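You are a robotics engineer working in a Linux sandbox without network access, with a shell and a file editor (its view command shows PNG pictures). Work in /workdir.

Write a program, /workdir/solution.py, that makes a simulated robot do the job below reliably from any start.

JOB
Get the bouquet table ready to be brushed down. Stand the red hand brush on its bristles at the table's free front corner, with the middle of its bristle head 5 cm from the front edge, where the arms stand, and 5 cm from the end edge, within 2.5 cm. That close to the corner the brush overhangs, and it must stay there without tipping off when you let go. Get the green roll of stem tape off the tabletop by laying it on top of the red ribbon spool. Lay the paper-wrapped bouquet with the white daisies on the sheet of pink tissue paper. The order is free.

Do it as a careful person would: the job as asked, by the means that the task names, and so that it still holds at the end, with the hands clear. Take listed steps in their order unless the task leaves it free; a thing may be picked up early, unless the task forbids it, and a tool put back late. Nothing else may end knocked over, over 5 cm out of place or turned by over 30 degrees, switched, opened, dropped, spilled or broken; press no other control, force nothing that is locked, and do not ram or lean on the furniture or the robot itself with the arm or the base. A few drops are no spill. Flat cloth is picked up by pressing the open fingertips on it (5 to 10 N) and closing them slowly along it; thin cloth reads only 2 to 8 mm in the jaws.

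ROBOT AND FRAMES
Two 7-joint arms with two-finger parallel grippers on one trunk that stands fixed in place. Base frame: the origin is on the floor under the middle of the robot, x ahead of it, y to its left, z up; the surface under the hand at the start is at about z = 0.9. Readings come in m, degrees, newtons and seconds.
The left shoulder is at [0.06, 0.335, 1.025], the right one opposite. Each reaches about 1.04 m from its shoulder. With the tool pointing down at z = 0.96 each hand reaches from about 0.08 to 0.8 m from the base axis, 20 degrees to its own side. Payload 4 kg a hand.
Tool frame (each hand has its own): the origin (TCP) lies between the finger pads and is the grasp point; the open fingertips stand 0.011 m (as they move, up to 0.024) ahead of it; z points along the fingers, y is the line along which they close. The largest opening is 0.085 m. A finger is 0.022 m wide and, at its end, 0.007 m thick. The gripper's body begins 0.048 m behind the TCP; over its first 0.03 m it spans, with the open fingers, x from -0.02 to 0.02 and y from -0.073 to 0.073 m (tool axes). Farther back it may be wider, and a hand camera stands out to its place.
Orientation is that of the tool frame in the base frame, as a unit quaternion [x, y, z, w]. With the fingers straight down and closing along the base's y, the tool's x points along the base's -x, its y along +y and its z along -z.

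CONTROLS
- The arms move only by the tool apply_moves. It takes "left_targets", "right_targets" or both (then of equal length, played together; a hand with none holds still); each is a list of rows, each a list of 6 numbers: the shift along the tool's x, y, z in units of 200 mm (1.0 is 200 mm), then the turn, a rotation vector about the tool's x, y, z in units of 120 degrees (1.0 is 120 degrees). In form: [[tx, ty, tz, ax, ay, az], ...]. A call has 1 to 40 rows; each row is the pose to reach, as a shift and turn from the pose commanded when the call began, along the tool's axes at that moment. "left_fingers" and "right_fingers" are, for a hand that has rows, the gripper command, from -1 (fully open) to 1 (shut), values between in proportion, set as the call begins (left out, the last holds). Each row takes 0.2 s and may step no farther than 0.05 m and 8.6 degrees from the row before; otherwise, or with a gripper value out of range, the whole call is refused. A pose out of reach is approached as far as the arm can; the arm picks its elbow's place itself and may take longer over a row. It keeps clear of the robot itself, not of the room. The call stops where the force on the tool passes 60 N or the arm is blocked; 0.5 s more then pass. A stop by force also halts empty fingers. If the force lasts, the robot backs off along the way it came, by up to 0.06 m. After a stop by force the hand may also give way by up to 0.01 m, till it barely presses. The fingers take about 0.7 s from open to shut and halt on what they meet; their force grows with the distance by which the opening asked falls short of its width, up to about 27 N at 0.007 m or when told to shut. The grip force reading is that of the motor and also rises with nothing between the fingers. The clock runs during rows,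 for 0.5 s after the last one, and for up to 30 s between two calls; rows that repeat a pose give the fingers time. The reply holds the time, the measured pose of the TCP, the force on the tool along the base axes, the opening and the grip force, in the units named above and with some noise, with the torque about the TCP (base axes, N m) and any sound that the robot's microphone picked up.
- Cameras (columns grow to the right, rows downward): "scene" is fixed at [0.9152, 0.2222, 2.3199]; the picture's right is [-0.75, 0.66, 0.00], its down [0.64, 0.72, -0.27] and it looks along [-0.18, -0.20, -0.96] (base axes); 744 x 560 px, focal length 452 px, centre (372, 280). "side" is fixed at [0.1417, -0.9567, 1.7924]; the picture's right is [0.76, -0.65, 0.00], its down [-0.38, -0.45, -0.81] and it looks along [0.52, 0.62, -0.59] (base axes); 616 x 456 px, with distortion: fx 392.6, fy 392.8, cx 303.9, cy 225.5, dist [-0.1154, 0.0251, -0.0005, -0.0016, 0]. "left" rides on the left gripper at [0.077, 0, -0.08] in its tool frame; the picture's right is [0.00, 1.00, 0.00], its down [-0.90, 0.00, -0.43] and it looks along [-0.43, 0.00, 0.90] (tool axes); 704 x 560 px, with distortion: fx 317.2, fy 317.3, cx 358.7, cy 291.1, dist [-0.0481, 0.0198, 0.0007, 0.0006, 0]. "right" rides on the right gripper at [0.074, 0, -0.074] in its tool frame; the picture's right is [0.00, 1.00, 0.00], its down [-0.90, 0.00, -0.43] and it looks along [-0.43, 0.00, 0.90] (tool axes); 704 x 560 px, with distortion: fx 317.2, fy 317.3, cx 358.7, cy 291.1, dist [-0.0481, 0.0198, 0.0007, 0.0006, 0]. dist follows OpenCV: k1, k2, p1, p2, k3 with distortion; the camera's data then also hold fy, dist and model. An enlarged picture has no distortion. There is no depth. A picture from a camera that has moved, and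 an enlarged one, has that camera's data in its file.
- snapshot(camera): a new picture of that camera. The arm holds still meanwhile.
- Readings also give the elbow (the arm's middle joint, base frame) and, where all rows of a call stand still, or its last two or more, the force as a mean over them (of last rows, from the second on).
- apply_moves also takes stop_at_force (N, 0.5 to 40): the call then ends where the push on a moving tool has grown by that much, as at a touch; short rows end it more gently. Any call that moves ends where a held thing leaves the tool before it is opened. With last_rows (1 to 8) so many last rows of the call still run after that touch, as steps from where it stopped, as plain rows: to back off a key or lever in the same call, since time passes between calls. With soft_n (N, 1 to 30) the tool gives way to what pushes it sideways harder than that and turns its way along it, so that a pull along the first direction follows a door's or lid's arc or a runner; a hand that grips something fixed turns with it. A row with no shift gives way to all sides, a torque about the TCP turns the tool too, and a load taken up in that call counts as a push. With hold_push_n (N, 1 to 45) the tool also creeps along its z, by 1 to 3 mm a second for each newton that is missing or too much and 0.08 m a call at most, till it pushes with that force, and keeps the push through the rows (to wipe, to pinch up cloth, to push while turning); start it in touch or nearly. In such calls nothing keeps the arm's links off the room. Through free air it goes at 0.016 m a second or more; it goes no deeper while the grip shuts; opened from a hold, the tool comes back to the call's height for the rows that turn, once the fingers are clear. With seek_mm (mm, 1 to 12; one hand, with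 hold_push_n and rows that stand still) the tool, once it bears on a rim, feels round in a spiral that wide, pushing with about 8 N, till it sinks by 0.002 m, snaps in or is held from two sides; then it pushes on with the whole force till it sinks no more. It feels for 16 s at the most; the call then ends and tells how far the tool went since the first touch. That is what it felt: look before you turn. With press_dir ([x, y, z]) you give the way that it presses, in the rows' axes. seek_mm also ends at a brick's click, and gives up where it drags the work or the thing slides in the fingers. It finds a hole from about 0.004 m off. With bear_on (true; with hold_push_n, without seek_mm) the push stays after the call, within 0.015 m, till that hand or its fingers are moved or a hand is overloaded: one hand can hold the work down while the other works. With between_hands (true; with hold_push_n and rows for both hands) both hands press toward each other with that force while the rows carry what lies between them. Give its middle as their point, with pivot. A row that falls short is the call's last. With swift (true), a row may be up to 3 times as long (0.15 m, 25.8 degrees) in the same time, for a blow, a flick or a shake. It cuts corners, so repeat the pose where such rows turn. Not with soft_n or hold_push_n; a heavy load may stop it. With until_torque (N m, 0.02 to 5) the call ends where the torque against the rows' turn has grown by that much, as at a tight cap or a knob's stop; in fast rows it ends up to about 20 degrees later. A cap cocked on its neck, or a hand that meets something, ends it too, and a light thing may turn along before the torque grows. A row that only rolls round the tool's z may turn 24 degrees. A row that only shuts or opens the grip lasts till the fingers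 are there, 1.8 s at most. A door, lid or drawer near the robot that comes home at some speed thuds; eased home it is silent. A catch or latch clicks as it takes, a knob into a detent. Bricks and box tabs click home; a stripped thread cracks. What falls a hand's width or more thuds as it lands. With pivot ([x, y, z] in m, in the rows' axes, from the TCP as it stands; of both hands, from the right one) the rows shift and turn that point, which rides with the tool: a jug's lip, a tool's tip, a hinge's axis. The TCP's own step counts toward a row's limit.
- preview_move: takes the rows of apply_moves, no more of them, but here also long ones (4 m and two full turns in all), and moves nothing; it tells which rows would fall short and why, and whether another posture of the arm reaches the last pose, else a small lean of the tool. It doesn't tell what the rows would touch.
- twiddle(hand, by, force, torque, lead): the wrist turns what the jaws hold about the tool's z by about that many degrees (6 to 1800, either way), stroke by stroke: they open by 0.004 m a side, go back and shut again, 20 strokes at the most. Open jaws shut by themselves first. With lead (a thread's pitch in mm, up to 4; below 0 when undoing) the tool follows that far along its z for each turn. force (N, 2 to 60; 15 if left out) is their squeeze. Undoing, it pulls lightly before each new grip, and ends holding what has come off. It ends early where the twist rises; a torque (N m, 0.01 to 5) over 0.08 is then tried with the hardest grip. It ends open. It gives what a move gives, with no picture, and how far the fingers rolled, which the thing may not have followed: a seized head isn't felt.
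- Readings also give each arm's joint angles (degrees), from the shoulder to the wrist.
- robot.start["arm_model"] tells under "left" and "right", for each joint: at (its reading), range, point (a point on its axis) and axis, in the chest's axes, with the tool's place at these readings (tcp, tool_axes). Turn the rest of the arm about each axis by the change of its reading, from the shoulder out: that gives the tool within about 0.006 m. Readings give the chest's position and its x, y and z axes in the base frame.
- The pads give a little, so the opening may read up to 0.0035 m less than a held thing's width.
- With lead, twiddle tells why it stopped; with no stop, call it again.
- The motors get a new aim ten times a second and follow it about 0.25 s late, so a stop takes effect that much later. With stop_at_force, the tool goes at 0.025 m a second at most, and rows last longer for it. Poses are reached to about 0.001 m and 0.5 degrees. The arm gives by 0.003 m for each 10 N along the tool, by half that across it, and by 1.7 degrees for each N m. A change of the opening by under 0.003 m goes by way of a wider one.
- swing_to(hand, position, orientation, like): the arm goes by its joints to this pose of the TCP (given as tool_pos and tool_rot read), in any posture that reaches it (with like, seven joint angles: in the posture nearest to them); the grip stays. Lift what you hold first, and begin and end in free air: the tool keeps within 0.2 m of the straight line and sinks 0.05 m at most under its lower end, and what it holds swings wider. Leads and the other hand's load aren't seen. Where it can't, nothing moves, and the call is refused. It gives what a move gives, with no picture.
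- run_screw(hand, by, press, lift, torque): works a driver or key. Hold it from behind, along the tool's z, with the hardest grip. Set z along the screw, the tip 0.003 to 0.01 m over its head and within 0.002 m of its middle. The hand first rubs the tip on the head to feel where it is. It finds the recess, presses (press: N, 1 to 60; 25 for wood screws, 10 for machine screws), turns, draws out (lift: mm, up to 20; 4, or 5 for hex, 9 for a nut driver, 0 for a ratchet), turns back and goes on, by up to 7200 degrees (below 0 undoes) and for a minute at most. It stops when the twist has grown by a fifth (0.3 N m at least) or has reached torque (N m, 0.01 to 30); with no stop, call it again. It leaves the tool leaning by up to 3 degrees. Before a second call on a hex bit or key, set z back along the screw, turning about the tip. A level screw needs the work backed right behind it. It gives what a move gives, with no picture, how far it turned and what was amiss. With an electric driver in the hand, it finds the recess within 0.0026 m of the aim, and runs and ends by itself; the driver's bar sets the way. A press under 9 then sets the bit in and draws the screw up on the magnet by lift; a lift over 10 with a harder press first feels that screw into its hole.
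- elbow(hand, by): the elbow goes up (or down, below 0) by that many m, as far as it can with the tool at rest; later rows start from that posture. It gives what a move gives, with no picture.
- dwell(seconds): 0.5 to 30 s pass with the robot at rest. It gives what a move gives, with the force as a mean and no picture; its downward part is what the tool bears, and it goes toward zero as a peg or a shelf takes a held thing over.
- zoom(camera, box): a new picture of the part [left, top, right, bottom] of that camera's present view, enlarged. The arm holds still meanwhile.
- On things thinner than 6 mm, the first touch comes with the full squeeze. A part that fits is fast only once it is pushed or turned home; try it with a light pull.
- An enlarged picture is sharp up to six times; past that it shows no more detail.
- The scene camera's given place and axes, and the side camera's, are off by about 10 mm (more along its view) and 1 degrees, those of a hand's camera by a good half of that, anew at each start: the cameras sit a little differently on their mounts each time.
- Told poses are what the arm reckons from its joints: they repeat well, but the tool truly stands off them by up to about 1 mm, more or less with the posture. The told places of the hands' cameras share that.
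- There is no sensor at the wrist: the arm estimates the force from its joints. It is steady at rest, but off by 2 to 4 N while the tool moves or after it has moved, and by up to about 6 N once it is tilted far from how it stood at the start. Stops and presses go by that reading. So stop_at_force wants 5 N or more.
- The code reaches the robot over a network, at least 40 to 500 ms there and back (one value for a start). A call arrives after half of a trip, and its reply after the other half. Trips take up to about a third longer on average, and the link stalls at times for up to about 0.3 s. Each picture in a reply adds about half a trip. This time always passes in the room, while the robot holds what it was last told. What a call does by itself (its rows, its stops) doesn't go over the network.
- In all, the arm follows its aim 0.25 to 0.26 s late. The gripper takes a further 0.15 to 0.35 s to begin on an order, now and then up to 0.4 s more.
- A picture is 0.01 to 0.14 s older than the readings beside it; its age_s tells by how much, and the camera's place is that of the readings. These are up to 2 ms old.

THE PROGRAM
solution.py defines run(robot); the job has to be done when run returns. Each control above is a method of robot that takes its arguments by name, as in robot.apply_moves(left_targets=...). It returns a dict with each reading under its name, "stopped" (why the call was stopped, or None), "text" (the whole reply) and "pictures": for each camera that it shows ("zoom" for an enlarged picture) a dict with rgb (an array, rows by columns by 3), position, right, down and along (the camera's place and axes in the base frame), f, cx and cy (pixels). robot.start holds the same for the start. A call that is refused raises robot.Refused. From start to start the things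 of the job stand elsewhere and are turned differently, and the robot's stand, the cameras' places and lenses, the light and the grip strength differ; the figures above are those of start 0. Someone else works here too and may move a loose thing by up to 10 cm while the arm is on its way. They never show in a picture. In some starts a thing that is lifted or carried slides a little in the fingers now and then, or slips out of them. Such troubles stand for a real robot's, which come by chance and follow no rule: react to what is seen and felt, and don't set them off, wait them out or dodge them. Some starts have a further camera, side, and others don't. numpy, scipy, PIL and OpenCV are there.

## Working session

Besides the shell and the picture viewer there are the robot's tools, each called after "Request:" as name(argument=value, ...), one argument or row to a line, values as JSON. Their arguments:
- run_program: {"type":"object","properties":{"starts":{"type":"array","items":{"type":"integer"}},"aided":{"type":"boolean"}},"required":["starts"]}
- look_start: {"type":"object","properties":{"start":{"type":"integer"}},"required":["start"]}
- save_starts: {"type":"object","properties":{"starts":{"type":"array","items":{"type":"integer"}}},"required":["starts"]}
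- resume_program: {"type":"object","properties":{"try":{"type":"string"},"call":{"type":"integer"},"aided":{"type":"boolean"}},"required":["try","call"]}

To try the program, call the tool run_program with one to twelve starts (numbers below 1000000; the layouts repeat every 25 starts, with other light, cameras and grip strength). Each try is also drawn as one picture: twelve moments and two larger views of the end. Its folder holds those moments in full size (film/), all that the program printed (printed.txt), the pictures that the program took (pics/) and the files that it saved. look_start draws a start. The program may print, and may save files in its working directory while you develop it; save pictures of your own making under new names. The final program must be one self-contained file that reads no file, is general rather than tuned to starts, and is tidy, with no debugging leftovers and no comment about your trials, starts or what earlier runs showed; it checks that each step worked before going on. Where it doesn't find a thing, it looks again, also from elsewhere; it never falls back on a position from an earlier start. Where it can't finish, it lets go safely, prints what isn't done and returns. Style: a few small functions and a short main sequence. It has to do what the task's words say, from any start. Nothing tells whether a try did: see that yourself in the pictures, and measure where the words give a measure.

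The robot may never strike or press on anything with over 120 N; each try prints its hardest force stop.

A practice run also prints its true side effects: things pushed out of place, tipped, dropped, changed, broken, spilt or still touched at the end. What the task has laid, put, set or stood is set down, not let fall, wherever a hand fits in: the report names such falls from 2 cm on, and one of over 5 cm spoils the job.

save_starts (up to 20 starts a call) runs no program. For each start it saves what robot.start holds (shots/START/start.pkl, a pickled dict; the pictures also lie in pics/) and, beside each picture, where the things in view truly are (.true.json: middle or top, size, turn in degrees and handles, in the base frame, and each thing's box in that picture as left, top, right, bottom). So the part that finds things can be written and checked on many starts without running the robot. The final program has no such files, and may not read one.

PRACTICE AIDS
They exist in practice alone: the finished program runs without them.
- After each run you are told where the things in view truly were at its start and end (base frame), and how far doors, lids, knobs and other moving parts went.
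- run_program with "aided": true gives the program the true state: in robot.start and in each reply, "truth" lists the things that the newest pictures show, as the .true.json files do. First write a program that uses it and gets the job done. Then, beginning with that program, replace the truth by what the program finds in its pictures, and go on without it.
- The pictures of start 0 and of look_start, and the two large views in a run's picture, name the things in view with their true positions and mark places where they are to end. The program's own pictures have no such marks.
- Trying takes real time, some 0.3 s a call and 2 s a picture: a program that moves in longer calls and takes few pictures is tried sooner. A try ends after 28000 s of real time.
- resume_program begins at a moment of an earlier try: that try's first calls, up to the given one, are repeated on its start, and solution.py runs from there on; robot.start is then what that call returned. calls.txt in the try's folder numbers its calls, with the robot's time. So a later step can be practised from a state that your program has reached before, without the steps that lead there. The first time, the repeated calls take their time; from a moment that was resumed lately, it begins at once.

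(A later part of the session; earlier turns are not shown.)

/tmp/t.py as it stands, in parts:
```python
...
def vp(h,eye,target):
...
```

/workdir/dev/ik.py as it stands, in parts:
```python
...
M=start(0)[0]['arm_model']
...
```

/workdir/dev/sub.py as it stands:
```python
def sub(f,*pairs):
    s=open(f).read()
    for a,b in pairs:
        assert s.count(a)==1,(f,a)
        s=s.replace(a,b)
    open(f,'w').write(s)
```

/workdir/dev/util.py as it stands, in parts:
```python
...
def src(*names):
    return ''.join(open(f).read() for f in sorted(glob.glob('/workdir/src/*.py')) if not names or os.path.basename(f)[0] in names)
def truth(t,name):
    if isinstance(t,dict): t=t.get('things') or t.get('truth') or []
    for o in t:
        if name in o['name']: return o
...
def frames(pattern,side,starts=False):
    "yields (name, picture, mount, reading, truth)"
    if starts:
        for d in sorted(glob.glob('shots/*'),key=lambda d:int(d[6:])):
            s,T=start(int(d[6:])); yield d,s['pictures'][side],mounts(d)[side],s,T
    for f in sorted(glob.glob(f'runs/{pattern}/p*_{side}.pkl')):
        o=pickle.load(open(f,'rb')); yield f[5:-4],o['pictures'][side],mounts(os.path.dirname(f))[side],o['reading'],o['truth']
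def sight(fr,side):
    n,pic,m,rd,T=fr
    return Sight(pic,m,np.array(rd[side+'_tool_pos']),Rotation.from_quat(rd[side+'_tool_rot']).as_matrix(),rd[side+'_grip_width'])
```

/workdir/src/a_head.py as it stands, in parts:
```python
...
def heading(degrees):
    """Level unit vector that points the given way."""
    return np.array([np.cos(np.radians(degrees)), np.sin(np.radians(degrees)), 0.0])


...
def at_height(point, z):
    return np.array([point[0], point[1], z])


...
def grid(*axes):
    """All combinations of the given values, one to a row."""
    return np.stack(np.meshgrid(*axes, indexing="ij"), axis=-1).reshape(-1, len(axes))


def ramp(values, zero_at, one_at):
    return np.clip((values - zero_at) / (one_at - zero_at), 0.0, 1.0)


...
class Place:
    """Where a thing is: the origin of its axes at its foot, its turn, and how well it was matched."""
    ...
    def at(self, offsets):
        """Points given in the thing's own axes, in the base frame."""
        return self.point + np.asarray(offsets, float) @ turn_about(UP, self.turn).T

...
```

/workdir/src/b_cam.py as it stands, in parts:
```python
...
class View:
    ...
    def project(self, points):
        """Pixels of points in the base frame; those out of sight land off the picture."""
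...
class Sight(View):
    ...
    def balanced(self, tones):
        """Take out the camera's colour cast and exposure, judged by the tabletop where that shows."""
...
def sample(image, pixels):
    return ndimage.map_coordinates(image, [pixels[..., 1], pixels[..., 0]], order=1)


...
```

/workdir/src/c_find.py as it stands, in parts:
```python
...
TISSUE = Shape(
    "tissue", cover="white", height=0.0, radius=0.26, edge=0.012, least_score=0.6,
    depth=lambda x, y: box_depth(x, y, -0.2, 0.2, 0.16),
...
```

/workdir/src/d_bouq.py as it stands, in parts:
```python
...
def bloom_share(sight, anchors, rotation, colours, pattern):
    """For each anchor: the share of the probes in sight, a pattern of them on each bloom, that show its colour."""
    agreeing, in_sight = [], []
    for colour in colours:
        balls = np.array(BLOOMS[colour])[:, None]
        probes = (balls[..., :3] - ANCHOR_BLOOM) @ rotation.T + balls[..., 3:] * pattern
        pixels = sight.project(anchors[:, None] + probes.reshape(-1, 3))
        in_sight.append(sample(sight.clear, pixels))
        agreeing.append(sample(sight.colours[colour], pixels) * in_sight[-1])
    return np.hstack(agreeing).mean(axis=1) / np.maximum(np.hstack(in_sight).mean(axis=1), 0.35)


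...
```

```bash
cd /workdir && cat src/g_hand.py src/h_job.py; cat dev/build.sh dev/spy.py dev/lg.sh
```

```text
# ---------------------------------------------------------------- handling things

@dataclass
class Grip:
    """How a thing is taken and carried; point and axes are the tool's pose in the thing's own axes."""
    point: tuple
    axes: np.ndarray
    standoffs: tuple  # how far back along the fingers the hand halts to look
    opening: float
    widths: tuple  # the range that the jaws read with the thing in them
    lift: float
    bulk: list

    def pose(self, place, standoff=0.0):
        axes = turn_about(UP, place.turn) @ self.axes
        return place.at(self.point) - standoff * axes[:, 2], axes


SWING_STANDOFF = 0.21
FROM_ABOVE = tool_axes(-UP, heading(0))
# The brush is held by its head where it balances, the tape across its outside, and the bouquet
# by the top of its paper's rim, from which it hangs level.
BRUSH_GRIP = Grip((-0.038, 0, 0.07), FROM_ABOVE, standoffs=(0.13, 0.045), opening=0.06,
                  widths=(0.031, 0.041), lift=0.025, bulk=BULK["brush"])
TAPE_GRIP = Grip((0, 0, 0.02), FROM_ABOVE, standoffs=(0.1, 0.03), opening=FULL_OPENING,
                 widths=(0.06, 0.07), lift=0.02, bulk=BULK["tape"] + HAND_ROUND_TAPE)
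BOUQUET_GRIP = Grip((-0.0954, 0.0122, 0.2484), tool_axes([0.809, 0, -0.588], heading(-90)),
                    standoffs=(0.14, 0.07), opening=0.028, widths=(0.003, 0.014), lift=0.035,
                    bulk=BULK["bouquet"])


def home_in(arm, grip, find, place, standoffs):
    """Near a thing by stages, looking at each, and begin anew if it has moved; gives its place."""
    for _ in range(5):
        for standoff in standoffs:
            arm.move(*grip.pose(place, standoff))
            seen = find(arm.look())
            if not seen or level_distance(seen.at(grip.point), place.at(grip.point)) > 0.012:
                break
            if standoff == standoffs[0]:
                place = seen
        else:
            return place
        if not seen or standoff != standoffs[0]:
            arm.withdraw(grip.standoffs[0] - standoff + 0.04)
            seen = find(arm.look())
        if not seen:
            break
        place = seen
    raise Trouble("what the hand made for is not where it was")


@contextmanager
def holding(arm, grip, find, place):
    """Grip a thing. However the carrying ends, it is then set down and let go, and the hand backs off."""
    arm.swing(*grip.pose(place, SWING_STANDOFF))
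    arm.set_opening(grip.opening)
    place = home_in(arm, grip, find, place, grip.standoffs)
    try:
        if arm.feel(*grip.pose(place)):
            raise Trouble("the fingers touched something on their way in")
        arm.set_opening(0.0)
        if not grip.widths[0] < arm.width < grip.widths[1]:
            raise Trouble(f"the jaws read {arm.width:.3f} m, so they missed")
        try:
            yield place
        finally:
            if arm.width > 0.002:
                arm.feel(at_height(arm.position, TABLE_Z + grip.point[2] - 0.007), arm.axes)
    finally:
        arm.set_opening(grip.opening)
        arm.withdraw(grip.standoffs[0])


def carry(arm, grip, start, goal, others):
    """Lift the held thing just clear of what lies on its way, and bring it over the goal."""
    first, last = at_height(start.point, TABLE_Z), at_height(goal.point, TABLE_Z)
    turn = wrapped(goal.turn - start.turn)
    rows = max(min(level_distance(first, last) / 0.012, 39), abs(turn) / 3)
    course = [Place(first + s * (last - first), start.turn + turn * ramp(s, 0.15, 0.75))
              for s in (0.0, *eased(int(rows) + 1))]
    gaps, overlaps = spacing(np.vstack([cylinders(place, grip.bulk) for place in course]), others)
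    lift = (overlaps[gaps < 0.01] + 0.014).max(initial=grip.lift)
    poses = [grip.pose(place.shifted(lift * UP)) for place in course]
    arm.move(*poses[0], speed=0.04)
    arm.follow(poses[1:])
    if arm.width < grip.widths[0] / 2:
        raise Trouble("the thing has left the fingers")


# ---------------------------------------------------------------- the job

BRUSH_SPOT = (0.05, -0.05, 0.0)  # from the corner
BOUQUET_MIDDLE = np.array([-0.035, 0.0, 0.0])  # it is wider and heavier at the flowers' end

FINDERS = {
    "left": {"corner": find_corner, "brush": find_brush, "tape": find_tape, "spool": find_spool,
             "tissue": find_tissue},
    "right": {"bouquet": find_bouquet},
}
VIEWPOINTS = {  # where a hand's camera goes and what it looks at
    "left": [((0.29, 0.42, 1.41), (0.37, 0.42, 0.9)), ((0.31, 0.15, 1.42), (0.44, 0.15, 0.9)),
             ((0.25, 0.55, 1.38), (0.31, 0.55, 0.9)), ((0.50, 0.35, 1.38), (0.62, 0.35, 0.9)),
             ((0.30, 0.05, 1.38), (0.37, 0.05, 0.9))],
    "right": [((0.45, -0.45, 1.45), (0.80, -0.48, 1.0)), ((0.40, -0.56, 1.38), (0.62, -0.30, 1.0)),
              ((0.42, -0.43, 1.35), (0.52, -0.08, 1.0)), ((0.60, -0.48, 1.40), (0.90, -0.50, 1.0))],
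}


def survey(*arms):
    """Find the things of the job, from one viewpoint after another till none is missing."""
    table = {}
    for arm in arms:
        for eye, target in VIEWPOINTS[arm.side]:
            missing = {name: find for name, find in FINDERS[arm.side].items() if name not in table}
            if not missing:
                break
            try:
                arm.aim(eye, target)
            except arm.robot.Refused:
                continue
            sight = arm.look()
            table.update({name: place for name, find in missing.items() if (place := find(sight))})
    return table


def brush_stands(table):
    return level_distance(table["brush"].point, table["corner"].at(BRUSH_SPOT)) < 0.015


def stand_brush(left, right, table):
    """The handle is to point in over the table, where its weight can't tip the brush off."""
    others = obstacles(table, but="brush")

    def goal_at(corner):
        return corner and roomiest([Place(corner.at(BRUSH_SPOT), corner.turn + 135 + turn)
                                    for turn in (0, -10, 10, -20, 20, -30, 30)],
                                   BULK["brush"], others, plenty=0.15, headroom=0.1)

    goal, grip = goal_at(table["corner"]), BRUSH_GRIP
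    if not goal:
        raise Trouble("the corner is not free")
    left.swing(*grip.pose(goal, SWING_STANDOFF))
    goal = home_in(left, grip, lambda sight: goal_at(find_corner(sight)), goal, grip.standoffs[:1])
    if goal.turn + wrapped(table["brush"].turn - goal.turn) > 180:  # beyond the wrist's range
        grip = replace(grip, axes=turn_about(UP, 180) @ grip.axes)
    with holding(left, grip, find_brush, table["brush"]) as brush:
        carry(left, grip, brush, goal, others)


def tape_lies(table):
    tape, spool = table["tape"].point, table["spool"].point
    return tape[2] > TABLE_Z and level_distance(tape, spool) < 0.017


def lay_tape(left, right, table):
    """The tape is round, so the hand is turned whichever way leaves it room."""
    others, grip = obstacles(table, but="tape"), TAPE_GRIP

    def with_room(place, rise=0.0):
        return place and roomiest([Place(place.point + rise * UP, turn)
                                   for turn in sorted(range(-90, 91, 15), key=abs)],
                                  HAND_ROUND_TAPE, others, plenty=0.015)

    on_top = SPOOL_HEIGHT + 0.014
    tape, goal = with_room(table["tape"]), with_room(table["spool"], on_top)
    if not tape or not goal:
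        if {"brush", "corner"} <= table.keys():
            stand_brush(left, right, table)  # anew, with its handle out of the way
        raise Trouble("there was no room for the hand")
    with holding(left, grip, lambda sight: with_room(find_shape(sight, TAPE, table["tape"].point[2])), tape) as tape:
        carry(left, grip, tape, goal, others)
        home_in(left, grip, lambda sight: with_room(find_spool(sight), on_top), goal, standoffs=[0.0])


def bouquet_lies(table):
    return level_distance(table["bouquet"].at(BOUQUET_MIDDLE), table["tissue"].point) < 0.04


def lay_bouquet(left, right, table):
    """The bouquet goes along the sheet, which the left camera watches from beyond the stems."""
    others, grip = obstacles(table, but="bouquet"), BOUQUET_GRIP

    def goal_on(tissue):
        if not tissue:
            raise Trouble("the tissue is out of sight")
        along = (tissue.turn + 60) % 180 - 60
        goal = roomiest([Place(tissue.point, along + turn).shifted(-BOUQUET_MIDDLE)
                         for turn in (0, 10, -10, 20, -20, -30, -40)], grip.bulk, others, plenty=0.02)
        if not goal:
            raise Trouble("the tissue is not free")
        return goal

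    goal = goal_on(table["tissue"])
    beyond = table["tissue"].point + [0.0, 0.26, 0.0]
    left.aim(beyond + [-0.1, 0.0, 0.51], beyond)
    with holding(right, grip, find_bouquet, table["bouquet"]) as bouquet:
        carry(right, grip, bouquet, goal, others)
        carry(right, grip, goal, goal_on(find_tissue(left.look())), others)


@dataclass
class Step:
    aim: str
    things: tuple
    holds: object
    do: object
    tries: int = 0

    def unseen(self, table):
        return " and the ".join(name for name in self.things if name not in table)


def run(robot):
    left, right = Arm(robot, "left"), Arm(robot, "right")
    steps = [Step("stand the brush at the corner", ("brush", "corner"), brush_stands, stand_brush),
             Step("lay the tape on the spool", ("tape", "spool"), tape_lies, lay_tape),
             Step("lay the bouquet on the tissue", ("bouquet", "tissue"), bouquet_lies, lay_bouquet)]
    while True:
        table = survey(right, left)
        undone = [step for step in steps if step.unseen(table) or not step.holds(table)]
        step = min(undone, key=lambda step: step.tries // 3, default=None)  # three tries in a row each
        if not step or step.tries == 6:
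            break
        step.tries += 1
        try:
            if step.unseen(table):
                raise Trouble(f"no sight of the {step.unseen(table)}")
            step.do(left, right, table)
        except (Trouble, robot.Refused) as trouble:
            print(f"Trying to {step.aim}: {trouble}")
    for step in undone:
        print(f"Not done: {step.aim}.")
#!/bin/bash
# usage: build.sh files...   (solution.py = concatenation)
cd /workdir; cat "$@" > solution.py; python3 -m py_compile solution.py; date


import pickle as _pk
class Spy:
    def __init__(s,r):
        s.r=r; s.start=r.start; s.Refused=r.Refused; s.n=0; s.last=r.start; s.truth={}; s.log=open('log.txt','w'); s.note(r.start)
        _pk.dump(dict(r.start),open('start.pkl','wb'))
    def p(s,*a): print(*a,file=s.log,flush=True)
    def note(s,o):
        for t in o.get('truth') or []:
            old=s.truth.get(t['name']); s.truth[t['name']]=t
            if old and (np.linalg.norm(np.subtract(old['centre'],t['centre']))>0.0015 or abs(old.get('tilt',0)-t.get('tilt',0))>0):
                s.p('      >',t['name'][-12:],t['centre'],t.get('yaw'),t.get('tilt'),t.get('foot_top_z',[0])[0])
    def __getattr__(s,name):
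        f=getattr(s.r,name)
        def g(**kw):
            try: o=f(**kw)
            except s.r.Refused as e:
                s.p('REFUSED',name,e); raise
            s.n+=1
            if name=='preview_move': s.p(s.n,name,o['text'][:300].replace('\n',' | ')); return o
            if name in('snapshot','zoom'):
                s.p(s.n,name,kw['camera']); s.note(o)
                _pk.dump(dict(pictures=o['pictures'],truth=list(s.truth.values()),reading={k:v for k,v in s.last.items() if k!='pictures'}),open(f'p{s.n:03d}_{kw["camera"]}.pkl','wb')); return o
            h=kw.get('hand') or ('left' if 'left_targets' in kw else 'right'); s.last=o
            s.p(s.n,name[:5],h[0],o['time_s'],o[h+'_tool_pos'],'F',o[h+'_wrist_force'],'w',o[h+'_grip_width'],'q',[round(q) for q in o[h+'_joint angles']],(o['stopped'] or '')[:110],*[f'{k[:30]}: {str(v)[:100]}' for k,v in o.items() if k not in s.start and 'joints allow' not in k and k!='truth'])
            s.note(o)
            return o
        return g
def _wrap(name):
    f=globals()[name]
    def g(sight,*a):
        p=f(sight,*a)
        SPY.p('   find',a[0].colour if a else 'bouquet',p and (p.point.round(3).tolist(),round(p.turn),round(p.score,2)))
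        return p
    globals()[name]=g
_wrap('find_shape'); _wrap('find_bouquet'); FINDERS['right']['bouquet']=find_bouquet
_run=run
def run(robot):
    global SPY
    SPY=Spy(robot)
    _run(SPY)
#!/bin/bash
# usage: lg.sh RUN [from to]
sed 's/  left_mean.*//; s/; the comm.*//; s/stopped in row \([0-9]*\) ([a-z ]*): /STOP \1 /; s/the force on the tool changed.*/touch/; s/, /,/g; s/apply //' /workdir/runs/$1/log.txt | awk -v a=${2:-0} -v b=${3:-9999} '/^[0-9]/{n=$1} n>=a&&n<=b' | grep -v snapshot | cut -c1-190
```

View /workdir/start0/pics/000_scene.png

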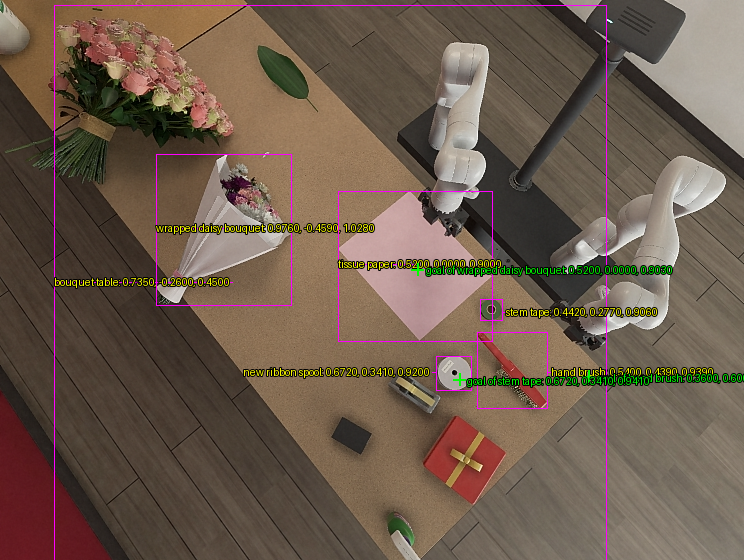

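```bash
cd /workdir && ls runs; ls runs/008_start0 runs/008_start0/film; cat dev/e4.py; cat dev/ik.py dev/util.py dev/judge.py dev/show.py; cat /tmp/t.py
```

```text
002_start3
003_start3
004_start3
005_start0
005_start5
005_start8
005_start9
006_start1
006_start10
006_start7
006_start8
007_start0
007_start11
007_start12
007_start2
007_start3
007_start4
007_start5
007_start6
007_start8
007_start9
008_start0
008_start12
008_start9
runs/008_start0:
calls.txt
film
film.png
log.txt
p003_right.pkl
p006_left.pkl
p008_left.pkl
p012_right.pkl
p020_right.pkl
p022_right.pkl
p030_right.pkl
p032_right.pkl
p040_right.pkl
p042_right.pkl
p050_right.pkl
p052_right.pkl
p060_right.pkl
p063_right.pkl
p065_right.pkl
p067_right.pkl
p068_left.pkl
pics
printed.txt
solution.py
start.pkl

runs/008_start0/film:
00_0s.png
01_20s.png
02_32s.png
03_51s.png
04_63s.png
05_76s.png
06_82s.png
07_93s.png
08_105s.png
09_119s.png
10_135s.png
11_145s.png


def run(robot):
    left, right = Arm(robot, "left"), Arm(robot, "right")
    table = survey(right, left); grip=BOUQUET_GRIP; others=obstacles(table,'bouquet')
    tissue=table['tissue']; b=table['bouquet']
    goal=Place(tissue.point,48).shifted([0.02,0,0])
    right.swing(*grip.pose(b,SWING_STANDOFF)); right.set_opening(grip.opening)
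    for off in ([.20,-.06,0],[.12,.0,0],[.04,-.06,0],[.08,.04,0],None):
        b=home_in(right,grip,find_bouquet,b,[.14])
        right.move(*grip.pose(b),speed=.05); right.set_opening(0)
        g=Place(goal.point+(off or 0),goal.turn)
        try: carry(right,grip,b,g,others)
        except Trouble as t: print(t)
        if off:
            right.play(right.line(right.position+[-.04,.04,0],right.axes,.05),right_fingers=0.1)
        else:
            right.feel(at_height(right.position,1.141),right.axes)
        right.set_opening(grip.opening); right.withdraw(.14)
        b=find_bouquet(right.look()) or g
    for vp in VIEWPOINTS['right'][:3]:
        try: right.aim(*vp); find_bouquet(right.look())
        except robot.Refused: pass
    find_tissue(left.look())
exec(open('dev/util.py').read()); exec(src('a','b'))
M=start(0)[0]['arm_model']
def fk(h,q,full=False):
    m=M[h]; R=np.eye(3); t=np.zeros(3); pts=[]
    for j in range(7):
        p=np.array(m['point'][j]); pts.append(R@p+t+[0,0,1.025]); Q=turn_about(m['axis'][j],q[j]-m['at'][j])
        t=t+R@(p-Q@p); R=R@Q
    o=(R@m['tcp']+t+[0,0,1.025],R@np.array(m['tool_axes']).T)
    return o+(np.array(pts),) if full else o
def ik(h,p,R,q0,w3=1e-4):
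    rg=np.array(M[h]['range'])
    def f(q):
        a,B=fk(h,q); return np.r_[a-p,0.3*Rotation.from_matrix(B@R.T).as_rotvec(),w3*q[2]*0.1,1e-6*(q-q0)]
    r=least_squares(f,np.clip(q0,rg[:,0]+1,rg[:,1]-1),bounds=rg.T); return r.x,np.linalg.norm(r.fun[:6])
if __name__=='__main__':
    np.set_printoptions(precision=0)
    def show(tag,h,p,R,q):
        q,e=ik(h,np.array(p),R,np.array(q,float)); print(tag,np.round(np.array(p)*100),q,round(e,3),np.round(fk(h,q,1)[2][3]*100)); return q
    for fx,ty in((0.16,-0.15),(0.16,0.05),(0.31,0)):
        q=[0,10,0,80,0,40,-90]
        a=np.array([fx+0.57,ty-0.447,1.17]); b=np.array([fx+0.2,ty-0.06,1.17])
        for s,th in((0,0),(.25,20),(.5,55),(.75,90),(1,90)):
            z=heading(th)*.81-UP*.588; q=show('R','right',a+s*(b-a),tool_axes(z,heading(th-90)),q)
    for p in([.2,.33,.92],[.22,.28,.92],[.21,.5,.97],[.21,.4,.97],[.67,.34,.96],[.42,.4,1.3]):
        for yaw in(0,90,-90): show(f'L{yaw}','left',p,tool_axes(-UP+(p[2]>1.2)*heading(0)*.2,heading(yaw)),[0,10,0,80,0,80,0])
import pickle, json, glob, sys, time, os
import numpy as np
np.set_printoptions(precision=4, suppress=True, linewidth=200)
def src(*names):
    return ''.join(open(f).read() for f in sorted(glob.glob('/workdir/src/*.py')) if not names or os.path.basename(f)[0] in names)
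def truth(t,name):
    if isinstance(t,dict): t=t.get('things') or t.get('truth') or []
    for o in t:
        if name in o['name']: return o
def start(i):
    s=pickle.load(open(f'/workdir/shots/{i}/start.pkl','rb')); T=[]
    for f in glob.glob(f'/workdir/shots/{i}/pics/*.true.json'): T+=json.load(open(f))['things']
    return s,T
_MC={}
def mounts(d):
    "hand camera mounts of a run folder or a shots folder"
    f=d+'/mounts.pkl'
    if not os.path.exists(f.replace('/','_').join(['/workdir/dev/cache/',''])):
        s=pickle.load(open(d+'/start.pkl','rb'))
        m={h:fit_mount(s['pictures'][h],np.array(s[h+'_tool_pos']),Rotation.from_quat(s[h+'_tool_rot']).as_matrix())[0] for h in('left','right')}
        pickle.dump(m,open('/workdir/dev/cache/'+f.replace('/','_'),'wb'))
    return pickle.load(open('/workdir/dev/cache/'+f.replace('/','_'),'rb'))
def frames(pattern,side,starts=False):
    "yields (name, picture, mount, reading, truth)"
    if starts:
        for d in sorted(glob.glob('shots/*'),key=lambda d:int(d[6:])):
            s,T=start(int(d[6:])); yield d,s['pictures'][side],mounts(d)[side],s,T
    for f in sorted(glob.glob(f'runs/{pattern}/p*_{side}.pkl')):
        o=pickle.load(open(f,'rb')); yield f[5:-4],o['pictures'][side],mounts(os.path.dirname(f))[side],o['reading'],o['truth']
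def sight(fr,side):
    n,pic,m,rd,T=fr
    return Sight(pic,m,np.array(rd[side+'_tool_pos']),Rotation.from_quat(rd[side+'_tool_rot']).as_matrix(),rd[side+'_grip_width'])
"final errors of aided runs from their last saved truth"
exec(open('dev/util.py').read()); exec(src('a'))
for d in sorted(glob.glob('runs/'+sys.argv[1]),key=lambda d:(d.split('_')[0],int(d.split('start')[1]))):
    T=pickle.load(open(sorted(glob.glob(d+'/p*.pkl'))[-1],'rb'))['truth']; C=lambda k:np.array(truth(T,k)['centre'])
    b=truth(T,'brush'); L=open(d+'/log.txt').read()
    print(d[5:],'brush',((C('brush')+.063*heading(b['yaw'])-C('table')-[-.375,.862,0])[:2]*1000).round(),b['yaw'],b['tilt'],'tape',((C('stem tape')-C('spool'))*1000).round(),'bq',((C('daisy')-C('tissue'))*1000).round(),truth(T,'daisy')['yaw'],'refused',L.count('REFUSED'),'reach',L.count('out of reach'),'left',L.count('held thing left'),'touch',L.count('force on the tool'))
"show.py scale cols pkl[:l,t,r,b] ..."
import sys,pickle,cv2,numpy as np
sc,cols=float(sys.argv[1]),int(sys.argv[2]); ims=[]
for a in sys.argv[3:]:
    f,*b=a.split(':'); im=list(pickle.load(open('/workdir/runs/'+f+'.pkl','rb'))['pictures'].values())[0]['rgb']
    if b: l,t,r,bb=map(int,b[0].split(',')); im=im[t:bb,l:r]
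    ims.append(cv2.resize(im,(int(704*sc),int(560*sc)),interpolation=cv2.INTER_AREA))
while len(ims)%cols: ims.append(ims[0]*0)
cv2.imwrite('/tmp/o.png',np.vstack([np.hstack(ims[i:i+cols]) for i in range(0,len(ims),cols)])[...,::-1])
__name__='x'
exec(open('dev/ik.py').read())
s,_=start(0)
print(np.array(M['left']['range']).T)
def vp(h,eye,target):
    eye,target=np.array(eye),np.array(target)
    A=tool_axes(target-eye,at_height(target-eye,0)); A=turn_about(A[:,1],9)@A
    p=eye-A@[.077,0,-.08]
    q,e=ik(h,p,A,np.array([0,10,0,70,0,90,0.]))
    pic=dict(s['pictures'][h]); pic.update(position=eye,right=A[:,1],down=A@[-.9,0,-.43],along=A@[-.43,0,.9])
    S=Sight(pic,np.zeros(6),p,A,.085)
    print(h,eye,target,'tcp',p.round(2),'q',q.round(0),round(e,4))
    z=target[2]; ys=np.arange(.9,-.81,-.05)
    for x in (.65,.5,.35,.25): print('   %.2f '%x+''.join('#' if S.shows(np.array([[x,y,z]])) else ('|' if abs(y)<.01 else '.') for y in ys))
vp('right',[.36,-.40,1.37],[.47,-.10,1.05])
vp('right',[.40,-.42,1.36],[.47,-.10,1.05])
vp('right',[.42,-.45,1.36],[.47,-.10,1.05])
vp('right',[.45,-.52,1.38],[.70,-.25,1.05])
vp('left',[.29,.42,1.42],[.375,.42,.9])
```

View /workdir/runs/008_start0/film/11_145s.png

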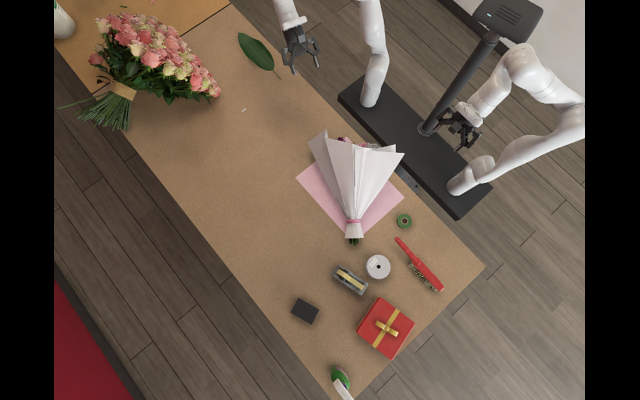

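```bash
cd /workdir && dev/lg.sh 007_start12 10 34; ls runs/007_start12; dev/lg.sh 008_start0 50 70
```

```text
   find tabletop ([0.158,0.506,0.9],0,0.93)
11 l 32.1 [0.24,0.4351,1.1804] F [-0.1,0.8,-0.6] w 0.0851 q [-36,-14,-4,93,-1,100,-113] 
12 swing l 34.8 [0.3869,0.3151,1.1798] F [0.4,1.2,0.1] w 0.0851 q [-7,2,-10,80,0,98,-94] 
13 l 36.4 [0.3868,0.3155,1.1798] F [-0.7,-0.7,-0.3] w 0.0604 q [-7,2,-10,80,0,98,-94]
14 l 37.8 [0.3876,0.3154,1.0994] F [0.0,0.7,1.7] w 0.0604 q [-7,2,-10,94,0,83,-94] 
   find red ([0.389,0.351,0.9],90,0.94)
16 l 41.2 [0.3893,0.3132,1.0152] F [1.1,0.5,0.7] w 0.0604 q [-7,6,-10,107,1,68,-94] 
   find red ([0.39,0.357,0.9],90,0.94)
18 l 47.1 [0.3883,0.3124,0.9704] F [-0.3,0.7,0.8] w 0.0604 q [-6,8,-10,113,2,59,-95] 
19 l 48.8 [0.3887,0.3123,0.9704] F [1.3,-0.4,0.8] w 0.0359 q [-6,9,-10,112,2,59,-95]
20 l 50.4 [0.3887,0.3132,0.9954] F [0.5,1.0,-4.3] w 0.0359 q [-6,7,-10,110,1,64,-94] 
      > hand brush [0.389,0.29,0.964] 90.0 1 0.925
21 l 54.0 [0.2818,0.4103,0.9952] F [0.0,0.7,0.1] w 0.0 q [-19,-6,2,122,0,64,-124] STOP 15 the held thing left the tool
      > hand brush [0.351,0.346,0.918] 122.0 90 0.9
22 l 55.8 [0.2817,0.4103,0.9952] F [-0.1,0.2,0.5] w 0.0604 q [-19,-6,2,122,0,64,-124]
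23 l 58.5 [0.281,0.4106,1.1252] F [0.0,1.0,-0.8] w 0.0604 q [-19,-11,2,102,0,89,-124] 
   find bouquet ([0.827,-0.609,0.9],0,0.74)
25 l 60.6 [0.2808,0.4116,1.1801] F [-0.3,-0.4,-0.9] w 0.0604 q [-19,-10,2,91,0,99,-124] 
26 swing l 69.2 [0.2415,0.4211,1.3115] F [0.7,-0.4,-0.2] w 0.0604 q [-21,-19,11,73,-6,110,28] 
27 l 70.9 [0.2416,0.4211,1.3115] F [1.0,-0.5,-0.5] w 0.0851 q [-21,-19,11,73,-6,110,28]
   find tabletop ([0.157,0.505,0.9],0,0.98)
   find red None
   find white ([0.497,0.167,0.9],0,0.98)
   find green ([0.256,0.155,0.94],0,0.83)
   find green ([0.253,0.13,0.9],0,0.85)
   find white ([0.497,0.167,0.9],0,0.98)
   find tissue None
29 swing l 78.3 [0.2708,0.1506,1.3176] F [0.9,0.6,-0.6] w 0.0851 q [32,-10,-21,68,16,107,-47] 
   find red None
   find tissue ([0.369,-0.15,0.9],90,0.97)
31 swing l 87.3 [0.1981,0.5508,1.2833] F [2.0,0.6,-0.7] w 0.0851 q [-49,-9,21,72,-13,110,65] 
   find red None
33 swing l 93.4 [0.4605,0.3503,1.2775] F [0.8,1.3,-0.1] w 0.0851 q [-17,-1,-12,70,-2,89,4] 
   find red None
calls.txt
film
film.png
log.txt
p002_right.pkl
p005_left.pkl
p007_left.pkl
p010_left.pkl
p015_left.pkl
p017_left.pkl
p024_right.pkl
p028_left.pkl
p030_left.pkl
p032_left.pkl
p034_left.pkl
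p036_left.pkl
p037_right.pkl
p039_left.pkl
p041_left.pkl
p043_left.pkl
p045_left.pkl
p047_left.pkl
p048_right.pkl
p050_left.pkl
p052_left.pkl
p054_left.pkl
p056_left.pkl
p058_left.pkl
p061_left.pkl
p063_left.pkl
p069_left.pkl
p073_right.pkl
p076_left.pkl
p078_left.pkl
p080_left.pkl
p082_left.pkl
p084_left.pkl
p089_right.pkl
p091_right.pkl
p096_left.pkl
p104_right.pkl
p106_right.pkl
p108_left.pkl
p110_left.pkl
p112_left.pkl
p114_left.pkl
p116_left.pkl
p118_right.pkl
p120_right.pkl
p122_left.pkl
p124_left.pkl
p126_left.pkl
p128_left.pkl
p130_left.pkl
p132_right.pkl
p134_right.pkl
p136_left.pkl
p138_left.pkl
p140_left.pkl
p142_left.pkl
p144_left.pkl
p146_right.pkl
p148_right.pkl
p150_left.pkl
p152_left.pkl
p154_left.pkl
p156_left.pkl
p158_left.pkl
pics
printed.txt
solution.py
start.pkl
   find bouquet ([0.6,0.114,0.9],47,0.76)
51 r 111.5 [0.4485,-0.029,1.2307] F [-1.1,-0.3,0.1] w 0.0284 q [11,-9,-14,103,-32,38,-51] 
   find bouquet ([0.599,0.115,0.9],47,0.77)
53 r 115.7 [0.5256,0.0524,1.1487] F [-1.6,-0.5,-0.2] w 0.0284 q [18,9,-19,102,-23,18,-60] 
54 r 117.0 [0.5257,0.0526,1.1491] F [-1.5,-1.6,0.3] w 0.0073 q [17,9,-20,102,-24,16,-58]
      > aisy bouquet [0.607,0.108,1.034] -46.0 2 0.892
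55 r 119.2 [0.5253,0.0533,1.2021] F [-1.1,1.1,-5.1] w 0.0073 q [21,7,-15,93,-16,28,-68] 
      > aisy bouquet [0.603,0.107,1.083] -47.0 2 0.942
56 r 121.8 [0.4647,-0.0457,1.2017] F [-1.0,0.5,-6.9] w 0.0073 q [12,-7,-9,108,-41,36,-38] 
      > aisy bouquet [0.542,0.011,1.084] -45.0 1 0.945
57 r 126.7 [0.4646,-0.0448,1.1483] F [-0.2,0.3,-3.8] w 0.0073 q [15,-5,-7,117,-54,27,-23] STOP 21 touch
      > aisy bouquet [0.543,0.012,1.032] -45.0 1 0.897
58 r 128.1 [0.4652,-0.0452,1.1479] F [-2.3,-0.3,0.3] w 0.0275 q [14,-5,-7,116,-53,27,-24]
59 r 130.8 [0.389,-0.1293,1.2307] F [-0.5,-0.4,1.1] w 0.0275 q [8,-21,2,112,-42,52,-32] 
   find bouquet ([0.541,0.014,0.9],45,0.77)
61 swing r 135.3 [0.4529,-0.4503,1.3442] F [-1.9,1.0,2.5] w 0.0275 q [-35,-13,-2,80,-22,71,27] 
62 r 137.1 [0.453,-0.4497,1.3447] F [-0.8,1.8,2.6] w 0.0848 q [-35,-13,-2,80,-22,70,27]
   find bouquet None
64 swing r 141.5 [0.4062,-0.552,1.2753] F [-2.1,-0.4,0.3] w 0.0848 q [-80,21,-24,62,-43,110,94] 
   find bouquet ([0.534,0.015,0.9],48,0.67)
66 swing r 144.1 [0.4246,-0.4121,1.2468] F [-3.0,-0.8,-1.4] w 0.0848 q [-58,18,-14,73,-47,112,107] 
   find bouquet ([0.543,0.007,0.9],44,0.7)
   find tissue ([0.524,0.002,0.9],90,0.74)
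```

```bash
cd /workdir && cat dev/sub.py dev/tb.py dev/tflat.py && python3 - <<'E'
exec(open('dev/sub.py').read())
sub('src/d_bouq.py',
('''    return np.hstack(agreeing).mean(axis=1) / np.maximum(np.hstack(in_sight).mean(axis=1), 0.35)
''','''    # From close by a part of the blooms has to do; from afar nearly all must be in the picture.
    needed = np.interp(np.linalg.norm(anchors - sight.eye, axis=1), (0.2, 0.35), (0.35, 0.9))
    return np.hstack(agreeing).mean(axis=1) / np.maximum(np.hstack(in_sight).mean(axis=1), needed)
'''))
sub('src/c_find.py',('radius=0.26, edge=0.012, least_score=0.6,','radius=0.26, edge=0.012, least_score=0.5,'))
E
time python3 dev/tb.py '00[78]*' | tail -60
```

```text
def sub(f,*pairs):
    s=open(f).read()
    for a,b in pairs:
        assert s.count(a)==1,(f,a)
        s=s.replace(a,b)
    open(f,'w').write(s)
exec(open('dev/util.py').read()); exec(src('a','b','c','d'))
LEAST_BOUQUET_SCORE=0
last=None; seen=None
for fr in frames(sys.argv[1],'right',len(sys.argv)>2):
    n,T=fr[0],fr[4]; key=(n.split('/')[0],tuple(np.round(fr[3]['right_tool_pos'],2)))
    if key==seen: continue
    seen=key; s=sight(fr,'right'); t0=time.time(); t=truth(T,'daisy')
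    tp=Place(at_height(t['centre'],.9),t['yaw']+90); p=find_bouquet(s); G=(-0.0954,0.0122,0.2484)
    if t['foot_top_z'][0]>.905: continue
    if n.split('/')[0]!=last: print(); last=n.split('/')[0]; print(last,end=': ')
    e=p and ((p.at(G)-tp.at(G))@turn_about(UP,tp.turn)*1000)[:2]
    print('z%.2f'%key[1][2],'None' if p is None else '%.2f X'%p.score if abs(e).max()>30 else '%.2f %.0f,%.0f,%.0f'%(p.score,*e,wrapped(p.turn-tp.turn)),end=' | ')
print(time.time()-t0)
exec(open('dev/util.py').read()); exec(src('a','b','c'))
for S in (TAPE,SPOOL,BRUSH,TISSUE,CORNER): S.thr=S.least_score
def one(fr):
    n,T=fr[0],fr[4]; s=sight(fr,'left')
    C=lambda k:np.array(truth(T,k)['centre']); o=f'{n[-16:-5] if "_" in n else n} z{fr[3]["left_tool_pos"][2]:.2f}'
    b=truth(T,'brush')
    for k,S,z,tp,ty in (('B',BRUSH,b['foot_top_z'][0],C('brush')+.063*heading(b['yaw']),b['yaw']),('T',TAPE,C('stem tape')[2]-.006,C('stem tape'),None),('S',SPOOL,.9,C('spool'),None),('C',CORNER,.9,C('table')+[-.425,.912,0],0),('P',TISSUE,.9,C('tissue'),90)):
        p=find_shape(s,replace(S,least_score=-1),z)
        if not p: continue
        e=(p.point-tp)[:2]*1000
        ok=p.score>=S.thr
        if abs(e).max()<30: o+=f' |{k if ok else k.lower()} {p.score:.2f} {e[0]:.0f},{e[1]:.0f}'+(f',{wrapped(p.turn-ty):.0f}' if ty is not None else '')
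        elif p.score>S.thr-.15: o+=f' |{k if ok else k.lower()} {p.score:.2f} X'+('!!!' if ok else '')
    return o
from multiprocessing import Pool
cv2.setNumThreads(1)
with Pool(4) as P:
    for o in P.imap(one,frames(sys.argv[1],'left',len(sys.argv)>2)): print(o)

007_start0: z1.34 0.74 -7,0,0 | z1.23 0.78 -0,-0,-1 | z1.19 0.75 1,4,1 | z1.34 0.63 2,5,2 | 
007_start11: z1.34 0.73 -2,1,0 | z1.23 0.76 1,0,-0 | z1.19 0.68 -0,4,2 | z1.34 None | z1.27 0.63 -1,1,0 | 
007_start12: z1.34 0.74 0,-1,0 | z1.23 0.78 -0,0,0 | z1.19 0.66 -1,7,6 | z1.34 0.14 X | z1.27 0.73 -1,2,2 | z1.34 0.14 X | z1.27 0.72 1,2,1 | z1.34 0.15 X | z1.27 0.74 2,0,0 | z1.34 0.13 X | z1.27 0.73 1,1,0 | 
007_start2: z1.34 0.75 -5,-0,1 | z1.23 0.78 -1,1,0 | z1.19 0.67 -1,3,1 | z1.34 0.73 2,0,-2 | z1.23 0.77 1,1,-0 | z1.19 0.74 -1,5,4 | z1.34 0.45 X | 
007_start3: z1.34 0.75 -3,2,0 | z1.34 0.74 -3,3,0 | z1.23 0.75 1,1,-0 | z1.19 0.67 0,4,1 | z1.34 None | z1.27 0.64 1,2,-0 | 
007_start4: z1.34 0.74 2,-1,1 | z1.23 0.78 1,-1,0 | z1.19 0.69 -1,4,6 | z1.34 None | z1.27 0.68 3,0,0 | 
007_start5: z1.34 0.74 2,-3,-1 | z1.23 0.79 0,-3,-1 | z1.19 0.72 3,-0,-0 | z1.34 0.70 1,-1,0 | z1.23 0.77 2,-4,-2 | z1.19 0.74 -3,3,6 | z1.34 0.26 -2,-27,-15 | z1.23 0.78 -3,-1,2 | z1.23 0.78 -1,-2,0 | z1.19 0.75 -3,-0,2 | z1.34 0.28 X | z1.23 0.77 -1,-4,-2 | z1.23 0.79 0,-3,-2 | z1.19 0.74 -4,-1,1 | z1.34 0.28 6,-30,-14 | z1.23 0.78 -1,0,2 | z1.23 0.78 -2,-0,1 | z1.19 0.74 -5,1,2 | z1.34 0.30 X | z1.23 0.78 -0,-1,0 | z1.23 0.78 0,-2,-2 | z1.19 0.75 -3,1,1 | z1.34 0.30 X | 
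007_start6: z1.34 0.74 3,0,-1 | z1.23 0.77 2,-3,-1 | z1.19 0.69 1,2,2 | z1.34 0.10 X | z1.27 0.68 8,-2,0 | 
007_start8: z1.34 0.75 3,2,0 | z1.34 0.74 2,2,1 | z1.23 0.78 2,-1,-0 | z1.19 0.74 1,1,2 | z1.34 0.47 3,-0,0 | z1.23 0.77 3,-1,1 | z1.19 0.73 1,3,4 | z1.34 None | z1.27 0.61 -2,3,2 | z1.23 0.75 1,-1,1 | z1.19 0.75 1,1,3 | z1.34 None | z1.27 None | z1.24 None | z1.29 None | z1.34 None | z1.27 None | z1.24 0.08 X | z1.29 None | z1.34 None | z1.27 None | z1.24 None | z1.29 None | z1.34 None | z1.27 None | z1.24 None | z1.29 None | 
007_start9: z1.35 0.74 1,-6,0 | z1.23 0.75 -1,-3,0 | z1.19 0.69 -1,1,2 | z1.35 0.10 X | z1.28 0.60 -7,-7,0 | 
008_start0: z1.34 0.74 -6,-0,0 | z1.23 0.78 -1,-0,-1 | z1.27 0.78 1,4,2 | z1.23 0.77 -0,3,1 | z1.27 0.75 2,-1,-2 | z1.23 0.78 3,3,1 | z1.27 0.77 2,2,-0 | z1.23 0.78 1,0,-1 | z1.26 0.76 -1,6,2 | z1.23 0.77 -1,7,2 | z1.23 0.77 0,3,-0 | z1.34 0.17 X | z1.28 0.67 -5,3,3 | z1.25 0.70 -3,-3,-0 | 
008_start12: z1.34 0.75 1,-1,-0 | z1.23 0.78 -1,0,0 | z1.27 0.77 0,1,-0 | z1.23 0.76 -0,2,0 | z1.26 0.73 2,-3,-1 | z1.23 0.76 2,-0,-0 | z1.26 0.74 1,5,4 | z1.23 0.73 -2,5,3 | z1.27 0.74 1,-3,-0 | z1.23 0.76 0,0,0 | z1.23 0.75 -1,-0,0 | z1.34 None | z1.27 0.59 -3,-2,3 | z1.24 0.47 5,5,4 | 
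008_start9: z1.35 0.73 1,-6,0 | z1.23 0.75 -1,-3,0 | z1.27 0.70 -3,-2,0 | z1.23 0.72 -1,-2,-0 | z1.27 0.72 -2,1,2 | z1.23 0.72 -2,-3,-0 | z1.27 0.71 -1,4,4 | z1.23 0.70 -2,2,2 | z1.27 0.70 -2,1,3 | z1.23 0.72 -2,-2,0 | z1.24 0.72 -0,-4,-1 | z1.35 None | z1.28 0.55 -4,-7,0 | z1.25 0.52 -4,-3,1 | 0.3388035297393799
real	0m48.376s
user	0m59.502s
sys	0m1.531s
```

```bash
cd /workdir && sed -i '/^vp(/d' /tmp/t.py && cp /tmp/t.py dev/vp.py && cat > /tmp/t2.py <<'E'
exec(open('dev/vp.py').read())
print(np.array(M['right']['range']).T)
vp('right',[.17,-.30,1.45],[.36,-.12,1.0])
vp('right',[.22,-.32,1.42],[.35,-.15,1.0])
vp('right',[.26,-.33,1.40],[.36,-.15,1.0])
vp('right',[.28,-.42,1.45],[.55,-.33,1.0])
vp('right',[.32,-.45,1.42],[.55,-.33,1.0])
E
python3 /tmp/t2.py
```

```text
[[-175. -126. -175.    2. -175. -117. -175.]
 [ 175.  126.  175.  145.  175.  117.  175.]]
[[-175. -126. -175.    2. -175. -117. -175.]
 [ 175.  126.  175.  145.  175.  117.  175.]]
right [ 0.17 -0.3   1.45] [ 0.36 -0.12  1.  ] tcp [ 0.16 -0.31  1.34] q [ 65. -45.   2.  80.  15. 107. -11.] 0.0
   0.65 ..............################.....
   0.50 ...........#####################...
   0.35 ........######################.....
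   0.25 ......#####################........
right [ 0.22 -0.32  1.42] [ 0.35 -0.15  1.  ] tcp [ 0.21 -0.33  1.31] q [ 98. -50.   4.  83.  29. 115. -22.] 0.0
   0.65 .................############......
   0.50 ...............#################...
   0.35 ............###############........
   0.25 ...........##################......
right [ 0.26 -0.33  1.4 ] [ 0.36 -0.15  1.  ] tcp [ 0.25 -0.34  1.29] q [108. -55.   8.  84.  34. 117. -16.] 0.0
   0.65 .................############......
   0.50 ...............###############.....
   0.35 .............##############........
   0.25 ............################.......
right [ 0.28 -0.42  1.45] [ 0.55 -0.33  1.  ] tcp [ 0.28 -0.42  1.34] q [-78. -17.   2.  80. -46. 116.  77.] 0.0
   0.65 ..........#########################
   0.50 ............#######################
   0.35 ..............################..##.
   0.25 ...............#######..#######....
right [ 0.32 -0.45  1.42] [ 0.55 -0.33  1.  ] tcp [ 0.31 -0.45  1.31] q [-69.  -9.   1.  80. -43. 110.  83.] 0.0
   0.65 ...........########################
   0.50 ...........########################
   0.35 ..............################.....
   0.25 ................#######..####......
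```

```bash
cd /workdir && python3 dev/show.py 0.7 3 007_start12/p028_left 007_start12/p030_left 007_start12/p032_left 007_start12/p034_left 007_start12/p036_left 007_start12/p017_left
```

```text
(no output)
```

View /tmp/o.png

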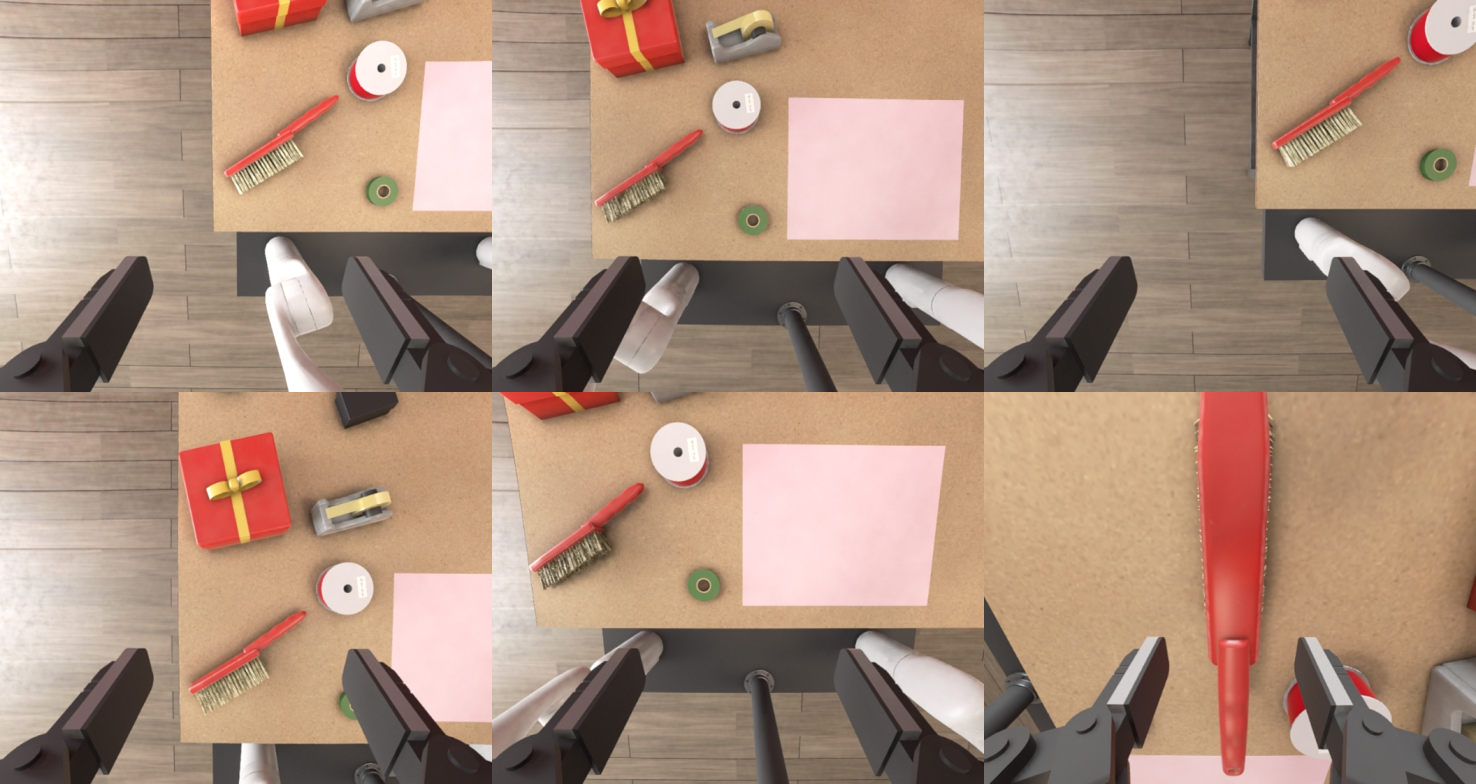

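```bash
cd /workdir && cat > /tmp/c.py <<'E'
exec(open('dev/util.py').read()); exec(src('a','b','c'))
ims=[]
for fr in list(frames('007_start12','left'))[5:10]:
    s=sight(fr,'left'); b=truth(fr[4],'brush'); P=Place(at_height(np.array(b['centre'])+.063*heading(b['yaw']),.9),b['yaw'])
    r, g, bl = cv2.split(np.log(cv2.GaussianBlur(s.rgb.astype(np.float32), (0, 0), 1.0) + 8))
    R,W,L=s.balanced(np.dstack([r-g,g-bl,np.maximum(r,g)]))
    px=s.project(P.at(grid(np.arange(-.07,.07,.002),np.arange(0,.03,.003),[.03])))
    print(fr[0],[np.percentile(sample(m,px),[10,50,90]).round(2) for m in (R,W,L)])
    straw=ramp(R,.16,.12)*ramp(W,.1,.16)
    top=s.project(P.at(grid(np.arange(-.25,.13,.001),np.arange(-.08,.08,.001),[.022]))).reshape(380,160,2).astype(np.float32)
    a=cv2.remap(s.rgb,top,None,1); m=cv2.remap(np.dstack([s.colours['red'],straw,0*straw]),top,None,1)
    ims.append(np.vstack([a,(m*255).astype(np.uint8)]))
cv2.imwrite('/tmp/o.png',np.hstack(ims)[...,::-1])
E
python3 /tmp/c.py
```

```text
007_start12/p028_left [array([0.04, 0.06, 0.08]), array([0.16, 0.2 , 0.24]), array([-0.49, -0.2 , -0.02])]
007_start12/p030_left [array([0.05, 0.07, 0.13]), array([0.16, 0.2 , 0.24]), array([-0.5 , -0.31, -0.09])]
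007_start12/p032_left [array([0.05, 0.06, 0.08]), array([0.15, 0.2 , 0.24]), array([-0.41, -0.13,  0.03])]
007_start12/p034_left [array([0.06, 0.07, 0.09]), array([0.2 , 0.23, 0.26]), array([-0.41, -0.21, -0.06])]
007_start12/p036_left [array([0.05, 0.08, 0.17]), array([0.13, 0.18, 0.23]), array([-0.63, -0.39, -0.17])]
```

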